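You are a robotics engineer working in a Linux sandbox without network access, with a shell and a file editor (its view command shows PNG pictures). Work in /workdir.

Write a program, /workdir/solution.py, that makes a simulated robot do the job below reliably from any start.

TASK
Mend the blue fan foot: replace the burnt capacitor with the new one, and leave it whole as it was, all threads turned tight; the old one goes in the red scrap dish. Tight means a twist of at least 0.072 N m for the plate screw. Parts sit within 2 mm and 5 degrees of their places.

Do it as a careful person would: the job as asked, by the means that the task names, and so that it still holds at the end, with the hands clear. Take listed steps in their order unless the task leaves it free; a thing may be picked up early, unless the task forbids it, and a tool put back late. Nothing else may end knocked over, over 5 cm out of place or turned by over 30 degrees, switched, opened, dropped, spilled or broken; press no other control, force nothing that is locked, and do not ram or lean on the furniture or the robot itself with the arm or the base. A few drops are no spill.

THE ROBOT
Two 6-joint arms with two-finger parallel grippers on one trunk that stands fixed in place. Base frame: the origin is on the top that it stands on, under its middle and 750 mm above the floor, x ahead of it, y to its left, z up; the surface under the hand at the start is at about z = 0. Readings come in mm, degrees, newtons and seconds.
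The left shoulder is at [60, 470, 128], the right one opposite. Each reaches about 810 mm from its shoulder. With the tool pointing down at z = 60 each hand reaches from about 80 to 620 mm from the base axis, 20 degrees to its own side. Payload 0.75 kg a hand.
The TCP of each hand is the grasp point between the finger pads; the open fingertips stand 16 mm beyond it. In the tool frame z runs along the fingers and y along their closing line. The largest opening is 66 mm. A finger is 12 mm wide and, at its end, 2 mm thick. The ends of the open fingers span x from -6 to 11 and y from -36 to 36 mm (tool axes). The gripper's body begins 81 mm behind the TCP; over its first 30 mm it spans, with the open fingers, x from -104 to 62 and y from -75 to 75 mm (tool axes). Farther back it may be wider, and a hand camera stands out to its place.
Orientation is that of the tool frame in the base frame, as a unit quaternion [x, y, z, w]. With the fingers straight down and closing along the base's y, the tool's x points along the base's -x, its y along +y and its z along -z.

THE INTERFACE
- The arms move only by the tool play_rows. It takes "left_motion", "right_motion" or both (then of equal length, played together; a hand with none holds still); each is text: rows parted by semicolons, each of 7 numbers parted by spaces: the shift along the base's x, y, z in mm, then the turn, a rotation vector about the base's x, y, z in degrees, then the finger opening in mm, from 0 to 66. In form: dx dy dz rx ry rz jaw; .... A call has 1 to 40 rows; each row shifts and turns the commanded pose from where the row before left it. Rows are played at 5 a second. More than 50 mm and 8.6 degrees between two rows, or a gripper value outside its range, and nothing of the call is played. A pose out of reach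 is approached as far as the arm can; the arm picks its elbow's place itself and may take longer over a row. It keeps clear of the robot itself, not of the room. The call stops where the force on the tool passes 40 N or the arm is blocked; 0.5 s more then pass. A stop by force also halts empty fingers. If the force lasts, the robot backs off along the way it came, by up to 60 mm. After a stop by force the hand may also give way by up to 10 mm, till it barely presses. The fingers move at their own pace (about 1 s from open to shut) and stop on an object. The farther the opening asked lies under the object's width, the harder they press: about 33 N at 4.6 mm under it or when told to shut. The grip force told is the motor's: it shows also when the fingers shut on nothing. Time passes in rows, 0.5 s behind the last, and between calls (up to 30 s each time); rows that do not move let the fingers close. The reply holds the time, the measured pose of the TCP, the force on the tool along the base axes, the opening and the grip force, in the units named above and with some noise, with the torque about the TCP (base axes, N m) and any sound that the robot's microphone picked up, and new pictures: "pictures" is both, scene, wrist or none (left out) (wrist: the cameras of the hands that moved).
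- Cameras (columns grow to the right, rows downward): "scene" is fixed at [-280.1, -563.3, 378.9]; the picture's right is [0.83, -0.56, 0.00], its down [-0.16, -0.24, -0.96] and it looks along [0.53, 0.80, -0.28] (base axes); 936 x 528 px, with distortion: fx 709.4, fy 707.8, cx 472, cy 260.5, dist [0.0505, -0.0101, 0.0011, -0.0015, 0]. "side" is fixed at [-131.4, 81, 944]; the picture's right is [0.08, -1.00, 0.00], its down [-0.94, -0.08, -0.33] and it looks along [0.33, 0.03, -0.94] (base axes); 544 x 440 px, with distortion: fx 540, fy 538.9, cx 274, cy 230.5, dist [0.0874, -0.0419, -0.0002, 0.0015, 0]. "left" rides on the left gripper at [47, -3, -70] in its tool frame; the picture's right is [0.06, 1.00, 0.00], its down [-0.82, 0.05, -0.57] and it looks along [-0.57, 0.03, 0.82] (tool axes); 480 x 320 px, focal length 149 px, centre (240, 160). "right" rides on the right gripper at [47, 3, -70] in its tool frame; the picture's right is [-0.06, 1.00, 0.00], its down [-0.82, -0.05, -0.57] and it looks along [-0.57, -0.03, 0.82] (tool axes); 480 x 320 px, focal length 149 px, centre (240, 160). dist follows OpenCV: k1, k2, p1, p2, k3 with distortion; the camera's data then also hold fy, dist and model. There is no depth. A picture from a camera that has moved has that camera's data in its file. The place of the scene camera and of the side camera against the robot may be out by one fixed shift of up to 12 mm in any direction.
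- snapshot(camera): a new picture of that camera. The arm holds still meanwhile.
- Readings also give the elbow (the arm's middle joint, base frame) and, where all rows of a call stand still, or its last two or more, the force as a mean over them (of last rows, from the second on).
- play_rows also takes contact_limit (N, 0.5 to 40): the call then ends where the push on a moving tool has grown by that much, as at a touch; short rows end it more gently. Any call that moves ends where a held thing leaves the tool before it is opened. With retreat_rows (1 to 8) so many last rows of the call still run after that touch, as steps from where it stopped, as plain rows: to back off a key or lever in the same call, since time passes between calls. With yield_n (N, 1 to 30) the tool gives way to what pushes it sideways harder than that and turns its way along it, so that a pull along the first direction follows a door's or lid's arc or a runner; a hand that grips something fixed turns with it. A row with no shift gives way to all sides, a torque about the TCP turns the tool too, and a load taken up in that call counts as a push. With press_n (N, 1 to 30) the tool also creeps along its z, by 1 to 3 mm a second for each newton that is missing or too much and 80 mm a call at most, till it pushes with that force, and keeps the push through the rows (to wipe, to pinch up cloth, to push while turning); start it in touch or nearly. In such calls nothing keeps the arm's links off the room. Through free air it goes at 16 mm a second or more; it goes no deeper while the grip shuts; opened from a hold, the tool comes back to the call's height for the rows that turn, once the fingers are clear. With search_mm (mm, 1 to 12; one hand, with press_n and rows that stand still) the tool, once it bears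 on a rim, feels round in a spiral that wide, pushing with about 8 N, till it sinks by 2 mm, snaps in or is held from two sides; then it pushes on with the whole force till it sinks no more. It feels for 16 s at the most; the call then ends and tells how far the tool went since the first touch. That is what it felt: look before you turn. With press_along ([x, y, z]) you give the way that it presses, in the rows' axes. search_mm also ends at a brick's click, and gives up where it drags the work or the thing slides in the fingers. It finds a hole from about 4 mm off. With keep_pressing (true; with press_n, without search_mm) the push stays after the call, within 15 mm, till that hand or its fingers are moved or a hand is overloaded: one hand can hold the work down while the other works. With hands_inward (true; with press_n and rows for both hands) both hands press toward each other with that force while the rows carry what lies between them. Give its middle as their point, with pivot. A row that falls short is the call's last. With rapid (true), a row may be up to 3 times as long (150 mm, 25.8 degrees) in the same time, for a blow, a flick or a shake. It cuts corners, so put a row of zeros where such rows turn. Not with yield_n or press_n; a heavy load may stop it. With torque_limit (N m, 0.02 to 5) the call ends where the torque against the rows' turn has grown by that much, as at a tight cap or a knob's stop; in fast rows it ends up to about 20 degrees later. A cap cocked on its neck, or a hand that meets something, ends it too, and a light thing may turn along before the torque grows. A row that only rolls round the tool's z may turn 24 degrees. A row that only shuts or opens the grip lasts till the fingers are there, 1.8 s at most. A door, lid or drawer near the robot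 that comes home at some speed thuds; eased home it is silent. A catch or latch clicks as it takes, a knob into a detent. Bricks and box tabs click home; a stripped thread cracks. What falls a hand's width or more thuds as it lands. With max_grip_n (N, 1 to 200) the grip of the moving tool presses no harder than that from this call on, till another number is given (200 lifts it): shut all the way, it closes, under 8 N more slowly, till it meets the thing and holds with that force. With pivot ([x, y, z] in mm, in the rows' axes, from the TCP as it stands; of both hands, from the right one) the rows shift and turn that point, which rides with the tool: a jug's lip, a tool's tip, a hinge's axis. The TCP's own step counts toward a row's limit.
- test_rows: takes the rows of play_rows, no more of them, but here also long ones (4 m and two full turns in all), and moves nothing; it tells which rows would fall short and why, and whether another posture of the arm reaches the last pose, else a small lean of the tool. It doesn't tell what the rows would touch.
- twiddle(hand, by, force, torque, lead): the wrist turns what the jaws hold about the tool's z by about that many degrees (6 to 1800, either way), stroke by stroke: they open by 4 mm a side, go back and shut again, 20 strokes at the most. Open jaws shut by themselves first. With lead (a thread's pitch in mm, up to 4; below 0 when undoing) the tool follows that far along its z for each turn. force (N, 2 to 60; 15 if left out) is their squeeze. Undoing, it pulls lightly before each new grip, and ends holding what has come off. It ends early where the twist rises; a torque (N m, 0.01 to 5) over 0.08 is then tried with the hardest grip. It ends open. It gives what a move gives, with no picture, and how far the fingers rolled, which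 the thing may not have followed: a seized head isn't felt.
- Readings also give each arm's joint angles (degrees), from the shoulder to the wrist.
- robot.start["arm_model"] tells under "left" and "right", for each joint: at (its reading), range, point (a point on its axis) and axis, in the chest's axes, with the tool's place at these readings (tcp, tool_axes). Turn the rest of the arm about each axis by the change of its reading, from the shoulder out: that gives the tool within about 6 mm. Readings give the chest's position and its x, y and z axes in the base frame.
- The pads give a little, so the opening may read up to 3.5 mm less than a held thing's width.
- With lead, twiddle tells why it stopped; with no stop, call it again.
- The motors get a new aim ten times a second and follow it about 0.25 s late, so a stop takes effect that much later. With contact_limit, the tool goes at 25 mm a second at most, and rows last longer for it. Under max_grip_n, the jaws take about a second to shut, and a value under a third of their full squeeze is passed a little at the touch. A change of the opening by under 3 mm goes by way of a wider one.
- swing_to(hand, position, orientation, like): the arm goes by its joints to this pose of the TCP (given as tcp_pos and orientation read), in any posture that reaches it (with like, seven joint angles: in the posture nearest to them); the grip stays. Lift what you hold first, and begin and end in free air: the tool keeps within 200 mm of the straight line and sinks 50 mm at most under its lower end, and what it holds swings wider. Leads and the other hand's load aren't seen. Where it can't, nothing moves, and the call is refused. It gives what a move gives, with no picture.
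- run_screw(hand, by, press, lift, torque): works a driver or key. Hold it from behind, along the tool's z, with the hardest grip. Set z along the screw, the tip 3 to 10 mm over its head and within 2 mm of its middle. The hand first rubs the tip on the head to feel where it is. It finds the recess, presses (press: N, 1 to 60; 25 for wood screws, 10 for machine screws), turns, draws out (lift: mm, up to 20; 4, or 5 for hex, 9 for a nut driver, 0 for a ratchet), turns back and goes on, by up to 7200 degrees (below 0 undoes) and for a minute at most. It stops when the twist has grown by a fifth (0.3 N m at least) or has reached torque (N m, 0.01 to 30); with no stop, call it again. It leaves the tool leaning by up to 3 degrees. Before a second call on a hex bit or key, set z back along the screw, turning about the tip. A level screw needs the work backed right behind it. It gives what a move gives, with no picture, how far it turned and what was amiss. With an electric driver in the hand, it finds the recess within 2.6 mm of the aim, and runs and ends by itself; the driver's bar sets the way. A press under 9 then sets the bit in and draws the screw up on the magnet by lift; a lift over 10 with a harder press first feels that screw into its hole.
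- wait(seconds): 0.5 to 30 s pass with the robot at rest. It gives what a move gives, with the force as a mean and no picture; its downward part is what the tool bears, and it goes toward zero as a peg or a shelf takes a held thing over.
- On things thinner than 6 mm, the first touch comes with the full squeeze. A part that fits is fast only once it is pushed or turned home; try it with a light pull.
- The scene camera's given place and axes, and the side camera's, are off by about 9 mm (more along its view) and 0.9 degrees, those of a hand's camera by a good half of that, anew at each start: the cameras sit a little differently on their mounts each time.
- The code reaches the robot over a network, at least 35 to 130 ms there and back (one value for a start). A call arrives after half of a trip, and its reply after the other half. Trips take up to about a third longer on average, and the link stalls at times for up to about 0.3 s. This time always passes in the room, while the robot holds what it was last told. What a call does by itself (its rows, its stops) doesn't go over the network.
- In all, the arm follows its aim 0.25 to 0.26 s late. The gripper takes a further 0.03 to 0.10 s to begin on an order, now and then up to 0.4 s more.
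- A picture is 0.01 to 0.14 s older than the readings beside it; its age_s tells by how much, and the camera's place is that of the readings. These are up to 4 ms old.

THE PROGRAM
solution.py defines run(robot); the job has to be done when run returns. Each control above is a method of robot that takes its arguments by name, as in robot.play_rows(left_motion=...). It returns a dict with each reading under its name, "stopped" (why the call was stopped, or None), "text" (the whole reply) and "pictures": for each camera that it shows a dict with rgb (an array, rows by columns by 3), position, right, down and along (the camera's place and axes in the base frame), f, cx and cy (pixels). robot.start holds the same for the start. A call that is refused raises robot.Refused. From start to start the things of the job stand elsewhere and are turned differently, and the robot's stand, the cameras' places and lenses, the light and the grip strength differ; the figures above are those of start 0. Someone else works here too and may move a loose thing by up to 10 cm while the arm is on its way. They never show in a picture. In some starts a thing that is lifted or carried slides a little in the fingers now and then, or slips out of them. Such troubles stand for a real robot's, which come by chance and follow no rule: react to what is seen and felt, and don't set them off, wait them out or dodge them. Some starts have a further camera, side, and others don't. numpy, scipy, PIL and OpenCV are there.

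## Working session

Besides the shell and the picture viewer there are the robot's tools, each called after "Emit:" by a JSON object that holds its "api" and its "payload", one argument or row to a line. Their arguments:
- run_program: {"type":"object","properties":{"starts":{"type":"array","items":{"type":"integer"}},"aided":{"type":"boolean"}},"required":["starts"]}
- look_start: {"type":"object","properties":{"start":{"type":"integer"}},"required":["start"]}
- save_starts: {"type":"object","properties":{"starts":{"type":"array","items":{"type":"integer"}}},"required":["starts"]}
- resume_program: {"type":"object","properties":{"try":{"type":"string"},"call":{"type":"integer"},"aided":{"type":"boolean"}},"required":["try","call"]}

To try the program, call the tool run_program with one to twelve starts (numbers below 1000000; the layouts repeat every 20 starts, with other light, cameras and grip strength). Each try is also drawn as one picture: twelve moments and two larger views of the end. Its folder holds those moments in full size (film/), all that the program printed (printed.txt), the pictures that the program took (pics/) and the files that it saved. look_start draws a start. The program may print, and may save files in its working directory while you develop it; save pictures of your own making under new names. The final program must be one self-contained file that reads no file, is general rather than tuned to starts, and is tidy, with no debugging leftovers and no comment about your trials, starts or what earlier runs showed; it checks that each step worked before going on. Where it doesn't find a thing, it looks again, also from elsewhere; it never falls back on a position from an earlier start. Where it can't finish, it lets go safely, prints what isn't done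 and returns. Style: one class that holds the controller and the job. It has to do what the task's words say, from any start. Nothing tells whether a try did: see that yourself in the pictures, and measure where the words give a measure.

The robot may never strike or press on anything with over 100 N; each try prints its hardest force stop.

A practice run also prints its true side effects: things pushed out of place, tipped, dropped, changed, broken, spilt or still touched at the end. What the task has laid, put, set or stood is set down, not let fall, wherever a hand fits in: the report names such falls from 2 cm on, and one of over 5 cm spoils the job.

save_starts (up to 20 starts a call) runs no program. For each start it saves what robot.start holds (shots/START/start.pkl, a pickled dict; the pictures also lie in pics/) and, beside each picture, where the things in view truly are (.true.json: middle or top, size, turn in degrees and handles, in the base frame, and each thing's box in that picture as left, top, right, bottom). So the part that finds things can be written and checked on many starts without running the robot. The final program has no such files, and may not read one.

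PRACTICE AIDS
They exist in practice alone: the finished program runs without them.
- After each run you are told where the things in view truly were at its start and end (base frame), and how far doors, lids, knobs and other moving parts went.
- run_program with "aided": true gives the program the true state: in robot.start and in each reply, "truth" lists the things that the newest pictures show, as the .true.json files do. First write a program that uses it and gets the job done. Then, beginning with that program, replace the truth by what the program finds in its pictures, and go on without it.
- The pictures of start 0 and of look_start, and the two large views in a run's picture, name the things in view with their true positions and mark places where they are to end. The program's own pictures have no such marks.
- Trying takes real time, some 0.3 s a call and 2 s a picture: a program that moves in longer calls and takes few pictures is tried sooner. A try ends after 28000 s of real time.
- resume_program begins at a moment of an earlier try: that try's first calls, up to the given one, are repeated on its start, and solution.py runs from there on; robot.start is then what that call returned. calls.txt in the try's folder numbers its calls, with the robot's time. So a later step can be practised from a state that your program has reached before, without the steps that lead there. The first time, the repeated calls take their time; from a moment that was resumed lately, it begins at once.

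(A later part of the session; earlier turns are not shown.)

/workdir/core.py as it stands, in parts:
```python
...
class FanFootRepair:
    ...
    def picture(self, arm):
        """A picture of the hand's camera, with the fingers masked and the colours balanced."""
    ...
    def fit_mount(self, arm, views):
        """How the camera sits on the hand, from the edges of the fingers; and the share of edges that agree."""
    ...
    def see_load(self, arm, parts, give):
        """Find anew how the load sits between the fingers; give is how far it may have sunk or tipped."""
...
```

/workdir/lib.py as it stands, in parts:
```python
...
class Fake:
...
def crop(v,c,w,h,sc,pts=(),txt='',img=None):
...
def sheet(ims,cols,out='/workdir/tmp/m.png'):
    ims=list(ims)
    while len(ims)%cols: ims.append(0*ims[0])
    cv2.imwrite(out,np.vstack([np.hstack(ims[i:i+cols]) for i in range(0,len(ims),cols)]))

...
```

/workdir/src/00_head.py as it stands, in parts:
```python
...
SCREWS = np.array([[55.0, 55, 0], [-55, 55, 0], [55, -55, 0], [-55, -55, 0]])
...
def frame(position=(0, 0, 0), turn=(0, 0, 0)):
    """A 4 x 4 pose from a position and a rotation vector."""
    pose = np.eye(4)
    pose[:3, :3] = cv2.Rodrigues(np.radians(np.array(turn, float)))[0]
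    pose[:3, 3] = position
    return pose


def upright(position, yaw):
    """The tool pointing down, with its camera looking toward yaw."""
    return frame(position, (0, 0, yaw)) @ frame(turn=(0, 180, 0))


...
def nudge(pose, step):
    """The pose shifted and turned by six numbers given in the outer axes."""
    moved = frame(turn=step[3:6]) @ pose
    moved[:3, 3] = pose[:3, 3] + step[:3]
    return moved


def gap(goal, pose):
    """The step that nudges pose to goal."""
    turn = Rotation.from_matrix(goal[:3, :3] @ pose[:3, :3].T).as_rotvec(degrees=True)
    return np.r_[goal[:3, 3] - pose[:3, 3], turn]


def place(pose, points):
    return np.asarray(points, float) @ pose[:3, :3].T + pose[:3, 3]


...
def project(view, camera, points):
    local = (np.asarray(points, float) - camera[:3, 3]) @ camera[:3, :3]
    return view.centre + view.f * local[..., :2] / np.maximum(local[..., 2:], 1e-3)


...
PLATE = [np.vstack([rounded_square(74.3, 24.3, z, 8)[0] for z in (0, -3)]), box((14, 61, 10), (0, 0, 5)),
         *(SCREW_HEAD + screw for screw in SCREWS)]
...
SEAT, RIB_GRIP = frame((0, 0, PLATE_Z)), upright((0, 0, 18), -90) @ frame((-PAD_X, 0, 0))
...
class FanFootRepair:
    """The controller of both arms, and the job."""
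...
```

Emit:
{"api": "run_program", "payload": {
  "starts": [440,441,443,446,447,448,449,451,453,454,456,459]
}}

```text
start 440: the program ran to its end; ended at 1337 s after 726 calls; force stops 0; side effects: none; picture: runs/052_start440/film.png
truly, at the start (base frame, mm): bottom plate middle [185.0, 30.0, 55.0], turned -90.0 degrees; new capacitor middle [141.0, -163.0, 21.0], turned 171.0 degrees; plate screw middle [130.0, 85.0, 47.0], turned -90.0 degrees; plate screw middle [240.0, 85.0, 47.0], turned -90.0 degrees; plate screw middle [130.0, -25.0, 47.0], turned -90.0 degrees; plate screw middle [240.0, -25.0, 47.0], turned -90.0 degrees; red scrap dish top [255.0, 215.0, 12.0], turned -90.0 degrees; cross screwdriver middle [255.0, -175.0, 112.0], turned 173.0 degrees; fan foot leaflet middle [462.0, 77.0, 133.0], turned -86.0 degrees; repair tray middle [185.0, 30.0, 42.0], turned -90.0 degrees; blue fan foot middle [185.0, 30.0, 30.0], turned -90.0 degrees; red scrap dish middle [255.0, 215.0, 17.0], turned -90.0 degrees
truly, at the end (base frame, mm): bottom plate middle [183.0, 28.0, 55.0], turned -90.0 degrees; new capacitor middle [183.0, 27.0, 32.0], turned 90.0 degrees; plate screw middle [130.0, 86.0, 52.0], turned -140.0 degrees; plate screw middle [240.0, 87.0, 52.0], turned -51.0 degrees; plate screw middle [76.0, 243.0, 12.0], turned -40.0 degrees; plate screw middle [238.0, -28.0, 52.0], turned -122.0 degrees; burnt capacitor middle [251.0, 211.0, 25.0], turned -91.0 degrees; red scrap dish top [253.0, 213.0, 12.0], turned -90.0 degrees; cross screwdriver middle [255.0, -177.0, 112.0], turned -165.0 degrees; red scrap dish middle [253.0, 213.0, 17.0], turned -90.0 degrees; blue work shorts middle [390.0, -455.0, 29.0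], its own corners (two of the hem, then the upper outer ends) [[356.0, -501.0, 2.0], [452.0, -490.0, 1.0], [458.0, -496.0, 35.0], [391.0, -542.0, 1.0]], the middle of its top edge [479.0, -444.0, 55.0], 24% lying open; blue fan foot middle [183.0, 27.0, 30.0], turned -90.0 degrees; fan foot leaflet middle [462.0, 77.0, 133.0], turned -86.0 degrees; repair tray middle [184.0, 26.0, 42.0], turned -90.0 degrees
Trouble with putting the plate back: the load slipped out of the left hand.
Trouble with running the screws in: a screw's head can't be gripped.
Trouble with running the screws in: a screw's head can't be gripped.
Trouble with running the screws in: a screw's head can't be gripped.
Trouble with running the screws in: a screw's head can't be gripped.
Trouble with running the screws in: a screw's head can't be gripped.
Not done: running the screws in, tightening the screws, putting the screwdriver back

start 441: the program ran to its end; ended at 1441 s after 721 calls; force stops 0; side effects: none; picture: runs/052_start441/film.png
truly, at the start (base frame, mm): bottom plate middle [185.0, 30.0, 55.0], turned -90.0 degrees; new capacitor middle [323.0, -64.0, 13.0], turned 53.0 degrees; plate screw middle [130.0, 85.0, 47.0], turned -90.0 degrees; plate screw middle [240.0, 85.0, 47.0], turned -90.0 degrees; plate screw middle [130.0, -25.0, 47.0], turned -90.0 degrees; plate screw middle [240.0, -25.0, 47.0], turned -90.0 degrees; red scrap dish top [240.0, 176.0, 12.0], turned 151.0 degrees; cross screwdriver middle [255.0, -175.0, 112.0], turned 173.0 degrees; blue fan foot middle [185.0, 30.0, 30.0], turned -90.0 degrees; repair tray middle [185.0, 30.0, 42.0], turned -90.0 degrees; fan foot leaflet middle [472.0, 103.0, 133.0], turned -89.0 degrees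; red scrap dish middle [240.0, 176.0, 17.0], turned 151.0 degrees
truly, at the end (base frame, mm): bottom plate middle [185.0, 30.0, 54.0], turned -91.0 degrees; new capacitor middle [185.0, 30.0, 32.0], turned 89.0 degrees; plate screw middle [130.0, 86.0, 47.0], turned -144.0 degrees; plate screw middle [240.0, 85.0, 47.0], turned -168.0 degrees; plate screw middle [129.0, -24.0, 47.0], turned -158.0 degrees; plate screw middle [239.0, -25.0, 47.0], turned -173.0 degrees; burnt capacitor middle [238.0, 172.0, 25.0], turned -91.0 degrees; red scrap dish top [241.0, 176.0, 12.0], turned 150.0 degrees; cross screwdriver middle [252.0, -174.0, 112.0], turned 179.0 degrees; red scrap dish middle [241.0, 176.0, 17.0], turned 150.0 degrees; blue work shorts middle [390.0, -455.0, 29.0], its own corners (two of the hem, then the upper outer ends) [[356.0, -501.0, 2.0], [452.0, -490.0, 1.0], [458.0, -496.0, 35.0], [391.0, -542.0, 1.0]], the middle of its top edge [479.0, -444.0, 55.0], 24% lying open; blue fan foot middle [185.0, 30.0, 30.0], turned -91.0 degrees; fan foot leaflet middle [472.0, 103.0, 133.0], turned -89.0 degrees; repair tray middle [184.0, 30.0, 42.0], turned -91.0 degrees
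The fan foot is mended.

start 443: the program ran to its end; ended at 1415 s after 701 calls; force stops 0; side effects: none; picture: runs/052_start443/film.png
truly, at the start (base frame, mm): bottom plate middle [185.0, 30.0, 55.0], turned -90.0 degrees; new capacitor middle [340.0, -65.0, 13.0], turned 160.0 degrees; plate screw middle [130.0, 85.0, 47.0], turned -90.0 degrees; plate screw middle [240.0, 85.0, 47.0], turned -90.0 degrees; plate screw middle [130.0, -25.0, 47.0], turned -90.0 degrees; plate screw middle [240.0, -25.0, 47.0], turned -90.0 degrees; red scrap dish top [137.0, 180.0, 12.0], turned 98.0 degrees; cross screwdriver middle [255.0, -175.0, 112.0], turned 173.0 degrees; blue fan foot middle [185.0, 30.0, 30.0], turned -90.0 degrees; repair tray middle [185.0, 30.0, 42.0], turned -90.0 degrees; fan foot leaflet middle [466.0, 115.0, 133.0], turned -90.0 degrees; red scrap dish middle [137.0, 180.0, 17.0], turned 98.0 degrees
truly, at the end (base frame, mm): bottom plate middle [183.0, 28.0, 54.0], turned -91.0 degrees; new capacitor middle [184.0, 28.0, 32.0], turned 89.0 degrees; plate screw middle [129.0, 83.0, 47.0], turned -148.0 degrees; plate screw middle [239.0, 82.0, 47.0], turned -171.0 degrees; plate screw middle [128.0, -27.0, 47.0], turned 129.0 degrees; plate screw middle [238.0, -28.0, 47.0], turned 172.0 degrees; burnt capacitor middle [133.0, 172.0, 25.0], turned -90.0 degrees; red scrap dish top [138.0, 179.0, 12.0], turned 98.0 degrees; cross screwdriver middle [253.0, -176.0, 112.0], turned -175.0 degrees; red scrap dish middle [138.0, 179.0, 17.0], turned 98.0 degrees; blue work shorts middle [390.0, -455.0, 29.0], its own corners (two of the hem, then the upper outer ends) [[356.0, -501.0, 2.0], [452.0, -490.0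, 1.0], [458.0, -496.0, 35.0], [391.0, -542.0, 1.0]], the middle of its top edge [479.0, -444.0, 55.0], 24% lying open; fan foot leaflet middle [466.0, 115.0, 133.0], turned -90.0 degrees; blue fan foot middle [184.0, 28.0, 30.0], turned -91.0 degrees; repair tray middle [184.0, 27.0, 42.0], turned -91.0 degrees
The fan foot is mended.

start 446: the program ran to its end; ended at 1619 s after 874 calls; force stops 0; side effects: none; picture: runs/052_start446/film.png
truly, at the start (base frame, mm): bottom plate middle [185.0, 30.0, 55.0], turned -90.0 degrees; new capacitor middle [337.0, 8.0, 13.0], turned 95.0 degrees; plate screw middle [130.0, 85.0, 47.0], turned -90.0 degrees; plate screw middle [240.0, 85.0, 47.0], turned -90.0 degrees; plate screw middle [130.0, -25.0, 47.0], turned -90.0 degrees; plate screw middle [240.0, -25.0, 47.0], turned -90.0 degrees; red scrap dish top [218.0, 185.0, 12.0], turned 9.0 degrees; cross screwdriver middle [257.0, -175.0, 112.0], turned 176.0 degrees; blue fan foot middle [185.0, 30.0, 30.0], turned -90.0 degrees; repair tray middle [185.0, 30.0, 42.0], turned -90.0 degrees; fan foot leaflet middle [470.0, 69.0, 133.0], turned -90.0 degrees; red scrap dish middle [218.0, 185.0, 17.0], turned 9.0 degrees
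truly, at the end (base frame, mm): bottom plate middle [184.0, 30.0, 54.0], turned -91.0 degrees; new capacitor middle [184.0, 30.0, 32.0], turned 89.0 degrees; plate screw middle [129.0, 86.0, 47.0], turned -134.0 degrees; plate screw middle [239.0, 85.0, 47.0], turned -139.0 degrees; plate screw middle [128.0, -24.0, 47.0], turned 142.0 degrees; plate screw middle [238.0, -25.0, 47.0], turned -169.0 degrees; burnt capacitor middle [218.0, 186.0, 25.0], turned -90.0 degrees; red scrap dish top [219.0, 187.0, 12.0], turned 9.0 degrees; cross screwdriver middle [254.0, -173.0, 112.0], turned -180.0 degrees; red scrap dish middle [219.0, 187.0, 17.0], turned 9.0 degrees; blue work shorts middle [390.0, -455.0, 29.0], its own corners (two of the hem, then the upper outer ends) [[356.0, -501.0, 2.0], [452.0, -490.0, 1.0], [458.0, -496.0, 35.0], [391.0, -542.0, 1.0]], the middle of its top edge [479.0, -444.0, 55.0], 24% lying open; blue fan foot middle [184.0, 30.0, 30.0], turned -91.0 degrees; repair tray middle [184.0, 29.0, 42.0], turned -91.0 degrees; fan foot leaflet middle [470.0, 69.0, 133.0], turned -90.0 degrees
Trouble with fitting the new capacitor: the new capacitor doesn't snap into its socket.
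The fan foot is mended.

start 447: the program ran to its end; ended at 1458 s after 694 calls; force stops 0; side effects: none; picture: runs/052_start447/film.png
truly, at the start (base frame, mm): bottom plate middle [185.0, 80.0, 55.0], turned -90.0 degrees; new capacitor middle [248.0, -62.0, 21.0], turned -102.0 degrees; plate screw middle [130.0, 135.0, 47.0], turned -90.0 degrees; plate screw middle [240.0, 135.0, 47.0], turned -90.0 degrees; plate screw middle [130.0, 25.0, 47.0], turned -90.0 degrees; plate screw middle [240.0, 25.0, 47.0], turned -90.0 degrees; red scrap dish top [255.0, 265.0, 12.0], turned -90.0 degrees; blue work shorts middle [390.0, -405.0, 29.0], its own corners (two of the hem, then the upper outer ends) [[356.0, -451.0, 2.0], [452.0, -440.0, 1.0], [458.0, -446.0, 35.0], [391.0, -492.0, 1.0]], the middle of its top edge [479.0, -394.0, 55.0], 24% lying open; fan foot leaflet middle [444.0, 173.0, 133.0], turned -91.0 degrees; red scrap dish middle [255.0, 265.0, 17.0], turned -90.0 degrees; cross screwdriver middle [257.0, -125.0, 112.0], turned 176.0 degrees; blue fan foot middle [185.0, 80.0, 30.0], turned -90.0 degrees
truly, at the end (base frame, mm): bottom plate middle [182.0, 82.0, 54.0], turned -90.0 degrees; new capacitor middle [182.0, 82.0, 32.0], turned -90.0 degrees; plate screw middle [127.0, 138.0, 47.0], turned -173.0 degrees; plate screw middle [237.0, 137.0, 47.0], turned -158.0 degrees; plate screw middle [127.0, 28.0, 47.0], turned -169.0 degrees; plate screw middle [237.0, 27.0, 47.0], turned 176.0 degrees; burnt capacitor middle [259.0, 270.0, 25.0], turned -90.0 degrees; red scrap dish top [253.0, 269.0, 12.0], turned -91.0 degrees; cross screwdriver middle [252.0, -121.0, 112.0], turned 180.0 degrees; red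 scrap dish middle [253.0, 269.0, 17.0], turned -91.0 degrees; blue work shorts middle [390.0, -405.0, 29.0], its own corners (two of the hem, then the upper outer ends) [[356.0, -451.0, 2.0], [452.0, -440.0, 1.0], [458.0, -446.0, 35.0], [391.0, -492.0, 1.0]], the middle of its top edge [479.0, -394.0, 55.0], 24% lying open; fan foot leaflet middle [444.0, 173.0, 133.0], turned -91.0 degrees; blue fan foot middle [182.0, 82.0, 30.0], turned -90.0 degrees; repair tray middle [182.0, 82.0, 42.0], turned -90.0 degrees
The fan foot is mended.

start 448: the program ran to its end; ended at 1581 s after 795 calls; force stops 0; side effects: none; picture: runs/052_start448/film.png
truly, at the start (base frame, mm): bottom plate middle [185.0, 80.0, 55.0], turned -90.0 degrees; new capacitor middle [183.0, -119.0, 21.0], turned 70.0 degrees; plate screw middle [130.0, 135.0, 47.0], turned -90.0 degrees; plate screw middle [240.0, 135.0, 47.0], turned -90.0 degrees; plate screw middle [130.0, 25.0, 47.0], turned -90.0 degrees; plate screw middle [240.0, 25.0, 47.0], turned -90.0 degrees; red scrap dish top [217.0, 218.0, 12.0], turned 5.0 degrees; blue work shorts middle [390.0, -405.0, 29.0], its own corners (two of the hem, then the upper outer ends) [[356.0, -451.0, 2.0], [452.0, -440.0, 1.0], [458.0, -446.0, 35.0], [391.0, -492.0, 1.0]], the middle of its top edge [479.0, -394.0, 55.0], 24% lying open; red scrap dish middle [217.0, 218.0, 17.0], turned 5.0 degrees; fan foot leaflet middle [473.0, 156.0, 133.0], turned -78.0 degrees; cross screwdriver middle [257.0, -125.0, 112.0], turned 176.0 degrees
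truly, at the end (base frame, mm): bottom plate middle [185.0, 82.0, 54.0], turned -90.0 degrees; new capacitor middle [184.0, 82.0, 32.0], turned 90.0 degrees; plate screw middle [129.0, 137.0, 47.0], turned -142.0 degrees; plate screw middle [239.0, 137.0, 47.0], turned -157.0 degrees; plate screw middle [130.0, 27.0, 47.0], turned 168.0 degrees; plate screw middle [240.0, 27.0, 47.0], turned -170.0 degrees; burnt capacitor middle [214.0, 219.0, 25.0], turned -89.0 degrees; red scrap dish top [215.0, 224.0, 12.0], turned 6.0 degrees; cross screwdriver middle [256.0, -120.0, 112.0], turned 172.0 degrees; red scrap dish middle [215.0, 224.0, 17.0], turned 6.0 degrees; blue work shorts middle [390.0, -405.0, 29.0], its own corners (two of the hem, then the upper outer ends) [[356.0, -451.0, 2.0], [452.0, -440.0, 1.0], [458.0, -446.0, 35.0], [391.0, -492.0, 1.0]], the middle of its top edge [479.0, -394.0, 55.0], 24% lying open; blue fan foot middle [184.0, 82.0, 30.0], turned -90.0 degrees; repair tray middle [184.0, 81.0, 42.0], turned -90.0 degrees; fan foot leaflet middle [473.0, 156.0, 133.0], turned -78.0 degrees
The fan foot is mended.

start 449: the program ran to its end; ended at 1433 s after 713 calls; force stops 0; side effects: none; picture: runs/052_start449/film.png
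truly, at the start (base frame, mm): bottom plate middle [185.0, 30.0, 55.0], turned -90.0 degrees; new capacitor middle [138.0, -158.0, 21.0], turned -127.0 degrees; plate screw middle [130.0, 85.0, 47.0], turned -90.0 degrees; plate screw middle [240.0, 85.0, 47.0], turned -90.0 degrees; plate screw middle [130.0, -25.0, 47.0], turned -90.0 degrees; plate screw middle [240.0, -25.0, 47.0], turned -90.0 degrees; red scrap dish top [255.0, 215.0, 12.0], turned -90.0 degrees; cross screwdriver middle [257.0, -175.0, 112.0], turned 176.0 degrees; fan foot leaflet middle [452.0, 54.0, 133.0], turned -81.0 degrees; blue fan foot middle [185.0, 30.0, 30.0], turned -90.0 degrees; repair tray middle [185.0, 30.0, 42.0], turned -90.0 degrees; red scrap dish middle [255.0, 215.0, 17.0], turned -90.0 degrees
truly, at the end (base frame, mm): bottom plate middle [186.0, 26.0, 54.0], turned -90.0 degrees; new capacitor middle [186.0, 26.0, 32.0], turned -90.0 degrees; plate screw middle [132.0, 81.0, 47.0], turned 38.0 degrees; plate screw middle [242.0, 80.0, 47.0], turned -157.0 degrees; plate screw middle [131.0, -29.0, 47.0], turned 138.0 degrees; plate screw middle [241.0, -30.0, 47.0], turned 178.0 degrees; burnt capacitor middle [260.0, 210.0, 25.0], turned -91.0 degrees; red scrap dish top [257.0, 212.0, 12.0], turned -91.0 degrees; cross screwdriver middle [256.0, -179.0, 112.0], turned -169.0 degrees; red scrap dish middle [257.0, 212.0, 17.0], turned -91.0 degrees; blue work shorts middle [390.0, -455.0, 29.0], its own corners (two of the hem, then the upper outer ends) [[356.0, -501.0, 2.0], [452.0, -490.0, 1.0], [458.0, -496.0, 35.0], [391.0, -542.0, 1.0]], the middle of its top edge [479.0, -444.0, 55.0], 24% lying open; blue fan foot middle [186.0, 26.0, 30.0], turned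 -90.0 degrees; repair tray middle [186.0, 25.0, 42.0], turned -90.0 degrees; fan foot leaflet middle [452.0, 54.0, 133.0], turned -81.0 degrees
The fan foot is mended.

start 451: the program ran to its end; ended at 1629 s after 874 calls; force stops 0; side effects: none; picture: runs/052_start451/film.png
truly, at the start (base frame, mm): bottom plate middle [185.0, 30.0, 55.0], turned -90.0 degrees; new capacitor middle [329.0, 78.0, 13.0], turned 18.0 degrees; plate screw middle [130.0, 85.0, 47.0], turned -90.0 degrees; plate screw middle [240.0, 85.0, 47.0], turned -90.0 degrees; plate screw middle [130.0, -25.0, 47.0], turned -90.0 degrees; plate screw middle [240.0, -25.0, 47.0], turned -90.0 degrees; red scrap dish top [151.0, 176.0, 12.0], turned 24.0 degrees; blue work shorts middle [390.0, -455.0, 29.0], its own corners (two of the hem, then the upper outer ends) [[356.0, -501.0, 2.0], [452.0, -490.0, 1.0], [458.0, -496.0, 35.0], [391.0, -542.0, 1.0]], the middle of its top edge [479.0, -444.0, 55.0], 24% lying open; red scrap dish middle [151.0, 176.0, 17.0], turned 24.0 degrees; fan foot leaflet middle [472.0, 23.0, 133.0], turned -93.0 degrees; blue fan foot middle [185.0, 30.0, 30.0], turned -90.0 degrees; cross screwdriver middle [257.0, -175.0, 112.0], turned 176.0 degrees; repair tray middle [185.0, 30.0, 42.0], turned -90.0 degrees
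truly, at the end (base frame, mm): bottom plate middle [185.0, 29.0, 54.0], turned -90.0 degrees; new capacitor middle [185.0, 30.0, 32.0], turned 90.0 degrees; plate screw middle [130.0, 85.0, 47.0], turned -178.0 degrees; plate screw middle [240.0, 85.0, 47.0], turned 167.0 degrees; plate screw middle [130.0, -25.0, 47.0], turned -74.0 degrees; plate screw middle [240.0, -25.0, 47.0], turned -151.0 degrees; burnt capacitor middle [152.0, 175.0, 25.0], turned -89.0 degrees; red scrap dish top [151.0, 179.0, 12.0], turned 24.0 degrees; cross screwdriver middle [260.0, -178.0, 112.0], turned -71.0 degrees; red scrap dish middle [151.0, 179.0, 17.0], turned 24.0 degrees; blue work shorts middle [391.0, -455.0, 29.0], its own corners (two of the hem, then the upper outer ends) [[356.0, -501.0, 2.0], [452.0, -490.0, 1.0], [458.0, -496.0, 35.0], [391.0, -542.0, 1.0]], the middle of its top edge [479.0, -443.0, 55.0], 24% lying open; blue fan foot middle [185.0, 30.0, 30.0], turned -90.0 degrees; repair tray middle [184.0, 29.0, 42.0], turned -90.0 degrees
Trouble with tightening the screws: the load slipped out of the right hand.
The fan foot is mended.

start 453: the program ran to its end; ended at 1468 s after 713 calls; force stops 0; side effects: none; picture: runs/052_start453/film.png
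truly, at the start (base frame, mm): bottom plate middle [185.0, 80.0, 55.0], turned -90.0 degrees; new capacitor middle [145.0, 205.0, 21.0], turned -57.0 degrees; plate screw middle [130.0, 135.0, 47.0], turned -90.0 degrees; plate screw middle [240.0, 135.0, 47.0], turned -90.0 degrees; plate screw middle [130.0, 25.0, 47.0], turned -90.0 degrees; plate screw middle [240.0, 25.0, 47.0], turned -90.0 degrees; red scrap dish top [255.0, 265.0, 12.0], turned -90.0 degrees; blue work shorts middle [390.0, -405.0, 29.0], its own corners (two of the hem, then the upper outer ends) [[356.0, -451.0, 2.0], [452.0, -440.0, 1.0], [458.0, -446.0, 35.0], [391.0, -492.0, 1.0]], the middle of its top edge [479.0, -394.0, 55.0], 24% lying open; cross screwdriver middle [257.0, -125.0, 112.0], turned 176.0 degrees; fan foot leaflet middle [463.0, 240.0, 133.0], turned -99.0 degrees; red scrap dish middle [255.0, 265.0, 17.0], turned -90.0 degrees
truly, at the end (base frame, mm): bottom plate middle [184.0, 83.0, 54.0], turned -90.0 degrees; new capacitor middle [183.0, 84.0, 32.0], turned 90.0 degrees; plate screw middle [129.0, 139.0, 47.0], turned -147.0 degrees; plate screw middle [239.0, 139.0, 47.0], turned 174.0 degrees; plate screw middle [128.0, 29.0, 47.0], turned 153.0 degrees; plate screw middle [238.0, 29.0, 47.0], turned -156.0 degrees; burnt capacitor middle [251.0, 266.0, 25.0], turned -91.0 degrees; red scrap dish top [254.0, 272.0, 12.0], turned -91.0 degrees; cross screwdriver middle [253.0, -119.0, 112.0], turned 173.0 degrees; red scrap dish middle [254.0, 272.0, 17.0], turned -91.0 degrees; blue work shorts middle [390.0, -405.0, 29.0], its own corners (two of the hem, then the upper outer ends) [[356.0, -451.0, 2.0], [452.0, -440.0, 1.0], [458.0, -446.0, 35.0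], [391.0, -492.0, 1.0]], the middle of its top edge [479.0, -394.0, 55.0], 24% lying open; fan foot leaflet middle [463.0, 240.0, 133.0], turned -99.0 degrees; blue fan foot middle [183.0, 84.0, 30.0], turned -90.0 degrees; repair tray middle [183.0, 84.0, 42.0], turned -90.0 degrees
The fan foot is mended.

start 454: the program ran to its end; ended at 1496 s after 774 calls; force stops 0; side effects: none; picture: runs/052_start454/film.png
truly, at the start (base frame, mm): bottom plate middle [185.0, 80.0, 55.0], turned -90.0 degrees; new capacitor middle [334.0, 88.0, 13.0], turned -44.0 degrees; plate screw middle [130.0, 135.0, 47.0], turned -90.0 degrees; plate screw middle [240.0, 135.0, 47.0], turned -90.0 degrees; plate screw middle [130.0, 25.0, 47.0], turned -90.0 degrees; plate screw middle [240.0, 25.0, 47.0], turned -90.0 degrees; red scrap dish top [255.0, 265.0, 12.0], turned -90.0 degrees; blue work shorts middle [390.0, -405.0, 29.0], its own corners (two of the hem, then the upper outer ends) [[356.0, -451.0, 2.0], [452.0, -440.0, 1.0], [458.0, -446.0, 35.0], [391.0, -492.0, 1.0]], the middle of its top edge [479.0, -394.0, 55.0], 24% lying open; red scrap dish middle [255.0, 265.0, 17.0], turned -90.0 degrees; fan foot leaflet middle [477.0, 118.0, 133.0], turned -90.0 degrees; cross screwdriver middle [257.0, -125.0, 112.0], turned 176.0 degrees; blue fan foot middle [185.0, 80.0, 30.0], turned -90.0 degrees; repair tray middle [185.0, 80.0, 42.0], turned -90.0 degrees
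truly, at the end (base frame, mm): bottom plate middle [182.0, 82.0, 54.0], turned -90.0 degrees; new capacitor middle [182.0, 82.0, 32.0], turned -90.0 degrees; plate screw middle [127.0, 137.0, 47.0], turned -162.0 degrees; plate screw middle [237.0, 137.0, 47.0], turned -161.0 degrees; plate screw middle [127.0, 27.0, 47.0], turned -157.0 degrees; plate screw middle [237.0, 27.0, 47.0], turned -177.0 degrees; burnt capacitor middle [256.0, 269.0, 25.0], turned -90.0 degrees; red scrap dish top [253.0, 269.0, 12.0], turned -90.0 degrees; cross screwdriver middle [253.0, -121.0, 112.0], turned -178.0 degrees; red scrap dish middle [253.0, 269.0, 17.0], turned -90.0 degrees; blue work shorts middle [390.0, -405.0, 29.0], its own corners (two of the hem, then the upper outer ends) [[356.0, -451.0, 2.0], [452.0, -440.0, 1.0], [458.0, -446.0, 35.0], [391.0, -492.0, 1.0]], the middle of its top edge [479.0, -394.0, 55.0], 24% lying open; blue fan foot middle [182.0, 82.0, 30.0], turned -90.0 degrees; repair tray middle [182.0, 82.0, 42.0], turned -90.0 degrees; fan foot leaflet middle [477.0, 118.0, 133.0], turned -90.0 degrees
Trouble with taking the plate off: the load slipped out of the left hand.
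Trouble with taking the plate off: the load slipped out of the left hand.
Trouble with taking the plate off: the load slipped out of the left hand.
The fan foot is mended.

start 456: the program ran to its end; ended at 1395 s after 683 calls; force stops 0; side effects: none; picture: runs/052_start456/film.png
truly, at the start (base frame, mm): bottom plate middle [185.0, 30.0, 55.0], turned -90.0 degrees; new capacitor middle [326.0, -61.0, 13.0], turned 153.0 degrees; plate screw middle [130.0, 85.0, 47.0], turned -90.0 degrees; plate screw middle [240.0, 85.0, 47.0], turned -90.0 degrees; plate screw middle [130.0, -25.0, 47.0], turned -90.0 degrees; plate screw middle [240.0, -25.0, 47.0], turned -90.0 degrees; red scrap dish top [144.0, 170.0, 12.0], turned -178.0 degrees; cross screwdriver middle [257.0, -175.0, 112.0], turned 176.0 degrees; fan foot leaflet middle [469.0, 47.0, 133.0], turned -92.0 degrees; blue fan foot middle [185.0, 30.0, 30.0], turned -90.0 degrees; repair tray middle [185.0, 30.0, 42.0], turned -90.0 degrees; red scrap dish middle [144.0, 170.0, 17.0], turned -178.0 degrees
truly, at the end (base frame, mm): bottom plate middle [183.0, 27.0, 54.0], turned -90.0 degrees; new capacitor middle [183.0, 28.0, 32.0], turned 89.0 degrees; plate screw middle [128.0, 83.0, 47.0], turned -70.0 degrees; plate screw middle [238.0, 83.0, 47.0], turned 135.0 degrees; plate screw middle [127.0, -27.0, 47.0], turned -175.0 degrees; plate screw middle [237.0, -27.0, 47.0], turned -180.0 degrees; burnt capacitor middle [143.0, 166.0, 25.0], turned -89.0 degrees; red scrap dish top [142.0, 170.0, 12.0], turned -179.0 degrees; cross screwdriver middle [253.0, -175.0, 112.0], turned 178.0 degrees; red scrap dish middle [142.0, 170.0, 17.0], turned -179.0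 degrees; blue work shorts middle [391.0, -455.0, 29.0], its own corners (two of the hem, then the upper outer ends) [[356.0, -501.0, 2.0], [453.0, -490.0, 1.0], [458.0, -496.0, 35.0], [391.0, -542.0, 1.0]], the middle of its top edge [479.0, -444.0, 55.0], 24% lying open; blue fan foot middle [183.0, 28.0, 30.0], turned -90.0 degrees; repair tray middle [183.0, 27.0, 42.0], turned -90.0 degrees; fan foot leaflet middle [469.0, 47.0, 133.0], turned -92.0 degrees
The fan foot is mended.

start 459: the program ran to its end; ended at 1457 s after 737 calls; force stops 0; side effects: none; picture: runs/052_start459/film.png
truly, at the start (base frame, mm): bottom plate middle [185.0, 30.0, 55.0], turned -90.0 degrees; new capacitor middle [200.0, 139.0, 21.0], turned -20.0 degrees; plate screw middle [130.0, 85.0, 47.0], turned -90.0 degrees; plate screw middle [240.0, 85.0, 47.0], turned -90.0 degrees; plate screw middle [130.0, -25.0, 47.0], turned -90.0 degrees; plate screw middle [240.0, -25.0, 47.0], turned -90.0 degrees; red scrap dish top [255.0, 215.0, 12.0], turned -90.0 degrees; cross screwdriver middle [257.0, -175.0, 112.0], turned 176.0 degrees; fan foot leaflet middle [471.0, -4.0, 133.0], turned -102.0 degrees; repair tray middle [185.0, 30.0, 42.0], turned -90.0 degrees; blue fan foot middle [185.0, 30.0, 30.0], turned -90.0 degrees; red scrap dish middle [255.0, 215.0, 17.0], turned -90.0 degrees
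truly, at the end (base frame, mm): bottom plate middle [183.0, 32.0, 54.0], turned -90.0 degrees; new capacitor middle [183.0, 32.0, 32.0], turned -91.0 degrees; plate screw middle [129.0, 88.0, 47.0], turned 179.0 degrees; plate screw middle [239.0, 86.0, 47.0], turned -150.0 degrees; plate screw middle [127.0, -22.0, 47.0], turned -160.0 degrees; plate screw middle [237.0, -24.0, 47.0], turned 84.0 degrees; burnt capacitor middle [253.0, 214.0, 25.0], turned -91.0 degrees; red scrap dish top [257.0, 217.0, 12.0], turned -91.0 degrees; cross screwdriver middle [251.0, -172.0, 112.0], turned 179.0 degrees; red scrap dish middle [257.0, 217.0, 17.0], turned -91.0 degrees; blue work shorts middle [391.0, -455.0, 29.0], its own corners (two of the hem, then the upper outer ends) [[356.0, -501.0, 2.0], [453.0, -490.0, 1.0], [458.0, -496.0, 35.0], [391.0, -542.0, 1.0]], the middle of its top edge [479.0, -444.0, 55.0], 24% lying open; blue fan foot middle [183.0, 32.0, 30.0], turned -91.0 degrees; repair tray middle [184.0, 31.0, 42.0], turned -91.0 degrees
The fan foot is mended.
```

```bash
cd /workdir && cp solution.py solution_052.py && cp -r src src_052 && ls runs/052_start440 runs/052_start440/film && ls runs/052_start440/pics | grep png | tr '\n' ' '; grep -n -i -E "left the tool|thud|slip" runs/052_start440/calls.txt | cut -c1-200 | head; head -3 runs/052_start440/calls.txt | cut -c1-200
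```

```text
runs/052_start440:
calls.txt
film
film.png
pics
printed.txt
solution.py

runs/052_start440/film:
00_0s.png
01_40s.png
02_92s.png
03_133s.png
04_194s.png
05_293s.png
06_474s.png
07_653s.png
08_818s.png
09_956s.png
10_1177s.png
11_1337s.png
000_left.png 000_right.png 000_scene.png 000_side.png 008_left.png 011_left.png 012_left.png 014_left.png 017_left.png 019_left.png 022_left.png 024_left.png 052_left.png 073_right.png 076_right.png 077_right.png 079_right.png 082_right.png 084_right.png 087_right.png 089_right.png 092_right.png 094_right.png 125_right.png 153_left.png 182_left.png 207_left.png 209_left.png 228_left.png 230_left.png 232_left.png 251_left.png 254_right.png 275_left.png 292_left.png 294_left.png 297_left.png 300_right.png 302_right.png 304_right.png 306_right.png 320_right.png 321_right.png 323_right.png 343_left.png 345_left.png 347_left.png 364_left.png 373_left.png 375_left.png 377_left.png 379_left.png 382_left.png 400_left.png 402_left.png 441_left.png 456_left.png 472_left.png 488_left.png 508_left.png 523_left.png 537_left.png 553_left.png 571_left.png 588_left.png 602_left.png 617_left.png 638_left.png 653_left.png 667_left.png 683_left.png 703_left.png 717_left.png 733_left.png 748_left.png 761_left.png 783_left.png 1 1.0 s play_rows
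2 1.8 s swing_to
3 2.9 s play_rows
```

View /workdir/runs/052_start440/film.png

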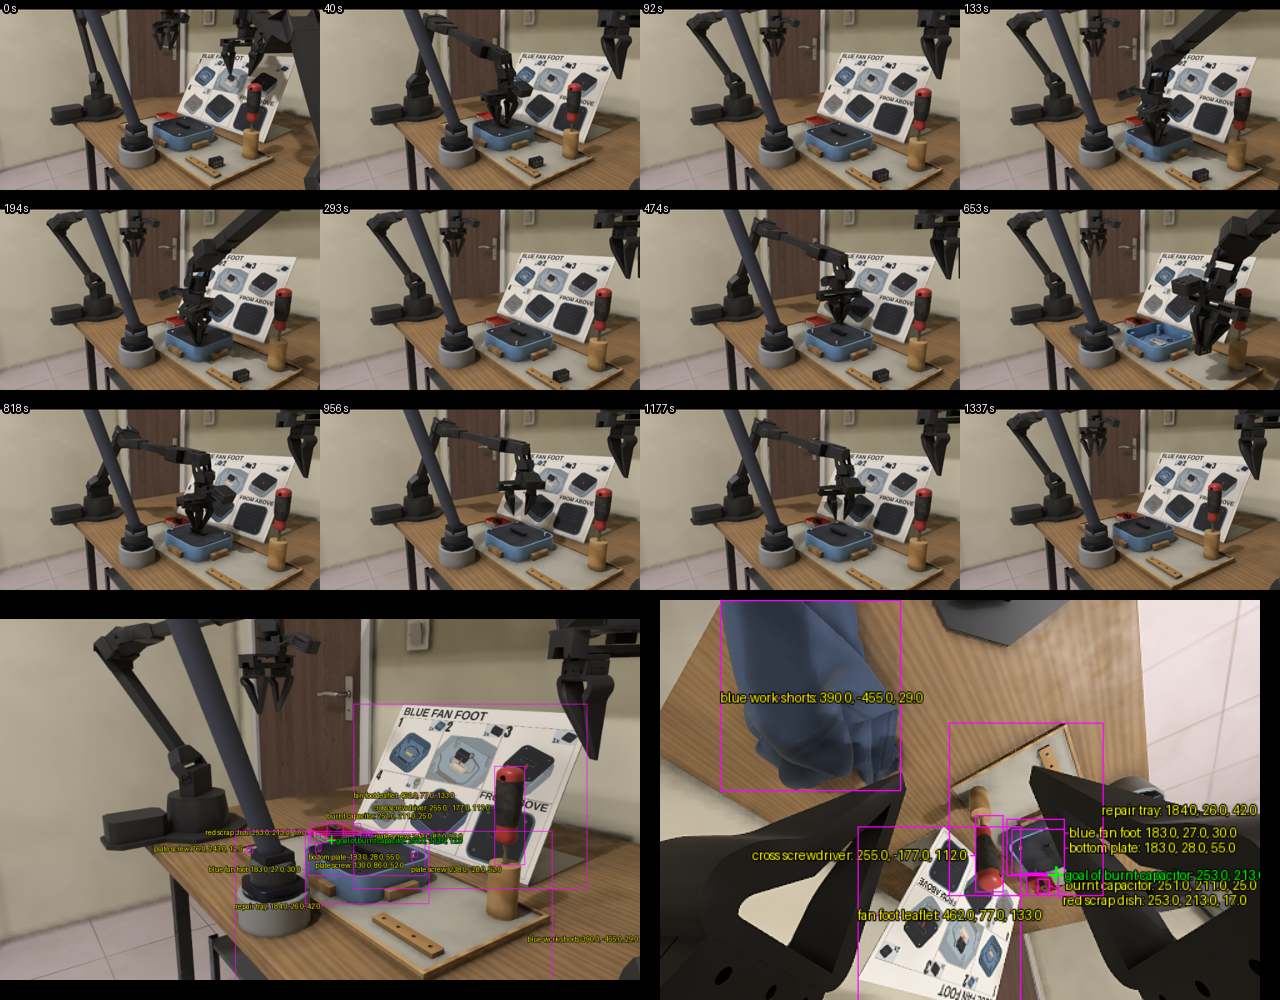

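```bash
cd /workdir && cat > tmp/v7.py <<'E'
from lib import *
ims=[]
for n in (232,345,347,364,373,375,379,382,400,402,441,456):
    im=cv2.imread(f'runs/052_start440/pics/{n}_left.png'); cv2.putText(im,str(n),(2,14),0,.5,(0,255,255)); ims.append(im)
sheet(ims,3)
E
./py tmp/v7.py
```

```text
(no output)
```

View /workdir/tmp/m.png

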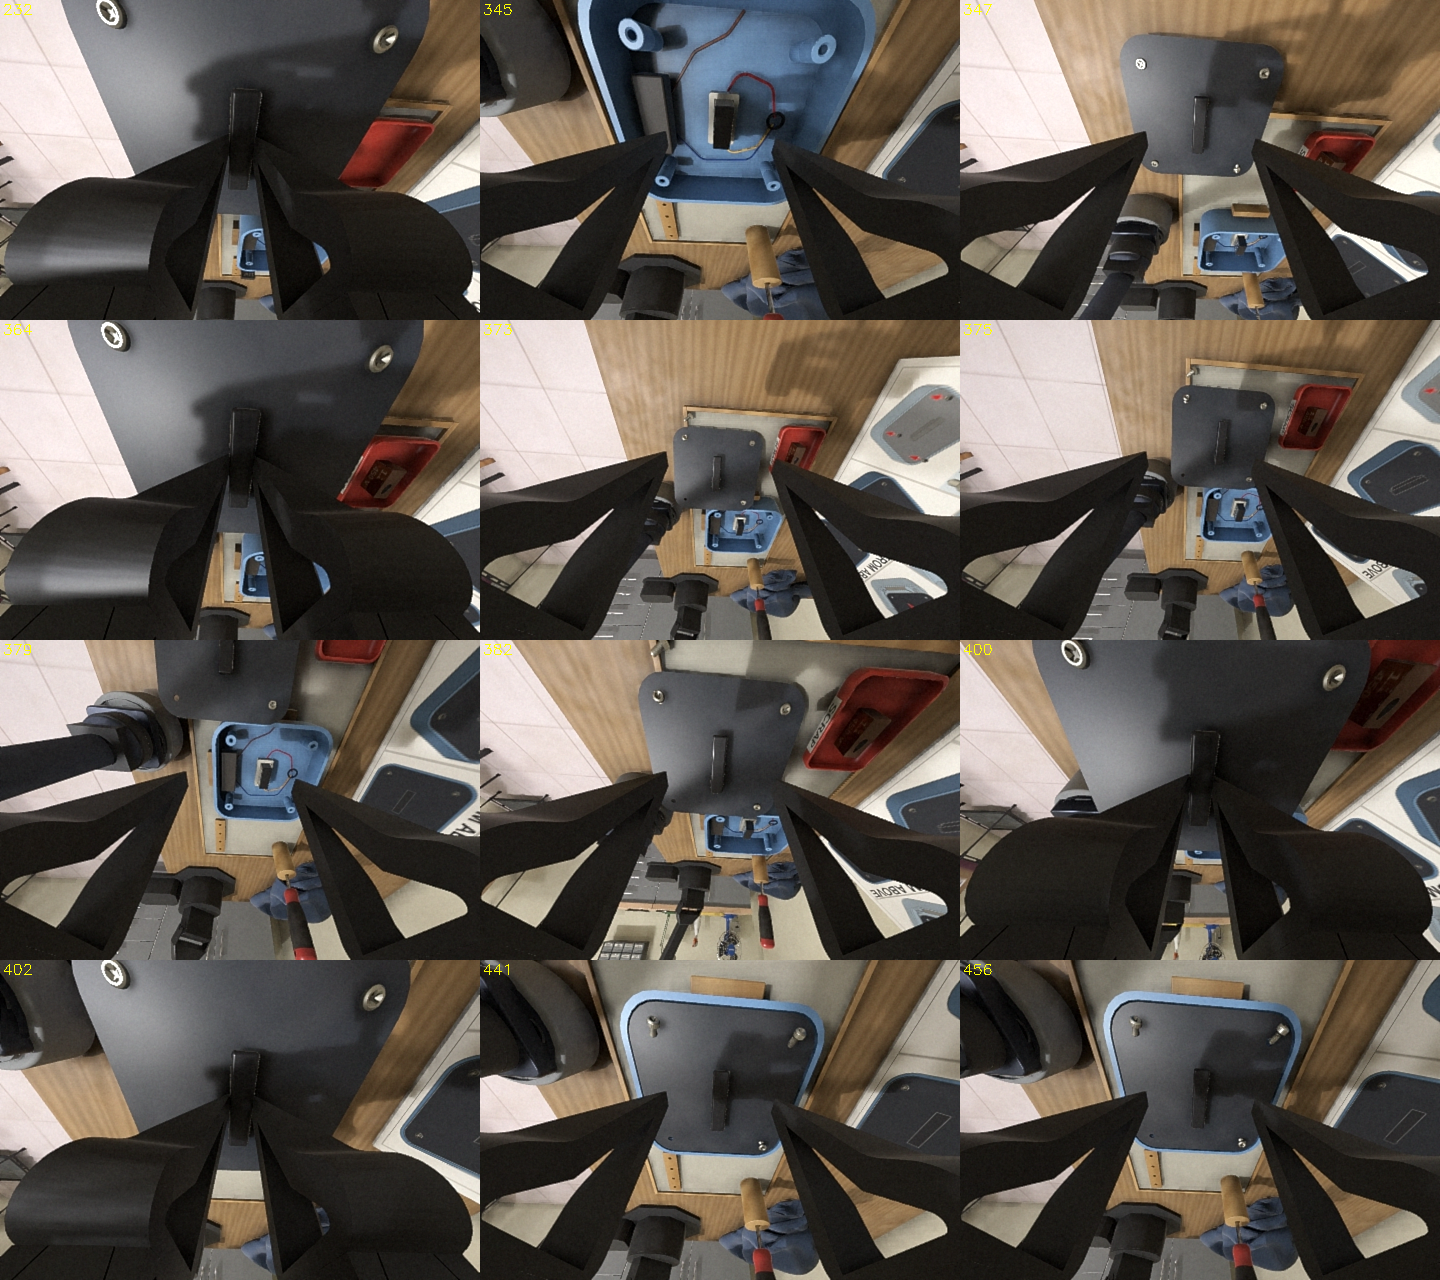

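```bash
cd /workdir && cat runs/052_start440/pics/343_left.json | cut -c1-600; echo; cat > tmp/v8.py <<'E'
from lib import *
import json
L=pickle.load(open('runs/051_start423/log.pkl','rb')); F=Fake(L[0]); j=FanFootRepair(F); a=j.left
def load(run,n):
    J=json.load(open(f'runs/{run}/pics/{n:03d}_left.json')); rgb=cv2.imread(f'runs/{run}/pics/{n:03d}_left.png')[...,::-1]
    F.rep={'pictures':{'left':dict(rgb=rgb,f=J['f'],cx=J['cx'],cy=J['cy'])}}; a.opening=66
    v=j.picture(a); v.rgb=rgb; C=frame(J['position']); C[:3,:3]=Rotation.from_matrix(np.array([J['right'],J['down'],J['along']]).T).as_matrix(); return v,C
W=None
for n,op in ((209,0),(251,1),(343,1),(345,1),(379,1),(441,0),(456,0)):
    v,C=load('052_start440',n)
    cam=upright((0,20,120),-90)@a.mount if W is None else np.linalg.inv(W)@C
    for _ in range(3):
        v.camera=cam; s,_,ag=(j.fit_bosses if op else j.fit_rim)(v,cam,np.diag(np.array([8,8,8,3,3,3.])**-2)); cam=nudge(cam,s)
    Wn=C@np.linalg.inv(cam); W=Wn if W is None else W
    print(n,'%.2f'%ag,place(Wn,(0,0,51)),gap(Wn,np.eye(4))[3:],C[:3,3])
E
./py tmp/v8.py
```

```text
{"position": [182.5, 24.4, 190.1], "right": [0.9971, 0.0658, 0.0375], "down": [0.0354, -0.843, 0.5367], "along": [0.0669, -0.5338, -0.843], "f": 149.3, "cx": 240.0, "cy": 160.0, "age_s": 0.034}

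209 0.91 [193.33 -39.07  53.42] [ 2.24 -2.17  0.08] [186.40  23.40 192.40]
251 1.00 [192.91 -38.47  53.16] [ 2.23 -2.19 -0.00] [183.10  22.60 189.60]
343 0.96 [192.74 -40.21  53.13] [ 2.25 -2.16  0.08] [182.50  24.40 190.10]
345 0.90 [191.73 -41.60  53.90] [ 2.29 -2.28  0.09] [182.60   2.40 160.10]
379 0.77 [196.07 -38.26  52.01] [ 4.26 -2.29  0.36] [140.80  57.60 258.30]
441 0.96 [193.02 -40.90  53.36] [ 2.26 -2.11  0.06] [183.50  21.70 189.30]
456 0.95 [193.37 -40.68  53.46] [ 2.28 -2.11  0.09] [183.70  22.10 193.80]
```

```bash
cd /workdir && cat > tmp/v9.py <<'E'
from lib import *
import json, core
L=pickle.load(open('runs/051_start423/log.pkl','rb')); F=Fake(L[0]); F.n=0
out=[]; core.dbg=lambda *a: out.append(a)
def load(j,run,n,op):
    J=json.load(open(f'runs/{run}/pics/{n:03d}_left.json')); rgb=cv2.imread(f'runs/{run}/pics/{n:03d}_left.png')[...,::-1]
    F.rep={'pictures':{'left':dict(rgb=rgb,f=J['f'],cx=J['cx'],cy=J['cy'])}}; j.left.opening=op
    v=j.picture(j.left); v.rgb=rgb; return v,J
ims=[]
for run in sorted(os.path.basename(p) for p in glob.glob('runs/052_start*')):
    j=FanFootRepair(F); a=j.left
    ns=sorted(int(os.path.basename(p)[:3]) for p in glob.glob(f'runs/{run}/pics/*_left.png'))[1:]
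    a.mount,ag=j.fit_mount(a,[load(j,run,ns[0],30)[0],load(j,run,ns[1],65.9)[0]])
    Z={n:json.load(open(f'runs/{run}/pics/{n:03d}_left.json'))['position'] for n in ns}
    prs=[(p,q) for p,q in zip(ns,ns[1:]) if q-p==2 and p>300 and Z[p][2]<185 and Z[q][2]<185 and Z[p][1]-Z[q][1]>80]
    for p,q in prs:
        a.load=np.linalg.inv(RIB_GRIP); out.clear()
        for n in (p,q): v,J=load(j,run,n,13.3); j.see_load(a,PLATE,3)
        g=gap(RIB_GRIP@a.load,np.eye(4)); print(run[-3:],'%.2f'%ag,q,out[0][1],out[1][1],g, Z[q])
        ims.append(crop(v,(240,100),480,200,1,pts=[project(v,a.mount,place(a.load,np.vstack(PLATE[:2]+[SCREWS+[0,0,3.5]])))],txt=run[-3:]))
sheet(ims,3)
E
./py tmp/v9.py; sed -n 400,441p runs/052_start440/calls.txt | awk '{printf "%s:%s ",$1,$2}'
```

```text
440 0.93 402 load 0.46 load 0.56 [0.00 0.00 0.00 0.00 0.00 0.00] [181.7, -1.3, 166.0]
443 0.76 364 load 0.75 load 0.80 [-0.05 -1.14  1.30  0.40  0.08  0.08] [168.9, -10.5, 159.4]
446 0.89 540 load 0.80 load 0.79 [ 0.06 -0.45  0.37  1.35 -0.04  0.01] [185.4, 2.3, 166.9]
447 0.93 367 load 0.75 load 0.81 [ 0.05 -2.36  1.20  0.74 -0.03  0.07] [185.1, 9.5, 166.9]
448 0.87 370 load 0.77 load 0.79 [-0.02 -1.74  1.44  0.35  0.04  0.01] [182.8, 2.1, 164.0]
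449 0.88 365 load 0.77 load 0.72 [-0.01 -0.30  0.04  0.72  0.02  0.05] [179.7, -4.5, 166.3]
451 0.88 367 load 0.69 load 0.73 [-0.10 -2.76 -0.25  0.48  0.12  0.05] [181.6, 0.3, 169.7]
453 0.85 375 load 0.73 load 0.71 [ 0.04 -2.83  1.08  0.83  0.03 -0.03] [178.8, 0.6, 160.1]
454 0.75 438 load 0.82 load 0.78 [ 0.00 -0.04  1.07 -0.18  0.05  0.10] [180.2, 1.2, 165.3]
456 0.64 364 load 0.77 load 0.78 [-0.06  0.42  0.43 -0.04  0.10  0.07] [179.2, -5.6, 165.4]
459 0.82 365 load 0.78 load 0.78 [ 0.04 -0.12  1.20  1.11 -0.02  0.01] [183.0, 1.5, 164.6]
400:886.1 401:887.5 402:888.9 403:890.9 404:893.6 405:893.7 406:896.4 407:898.4 408:899.6 409:900.6 410:901.6 411:902.6 412:903.6 413:904.6 414:905.6 415:906.7 416:908.1 417:909.5 418:911.5 419:914.2 420:914.3 421:916.9 422:919.2 423:920.2 424:921.2 425:922.2 426:923.2 427:924.2 428:925.3 429:926.3 430:927.3 431:928.4 432:929.9 433:931.3 434:933.3 435:936.1 436:936.2 437:938.9 438:940.9 439:942.0 440:943.1 441:944.2 
```

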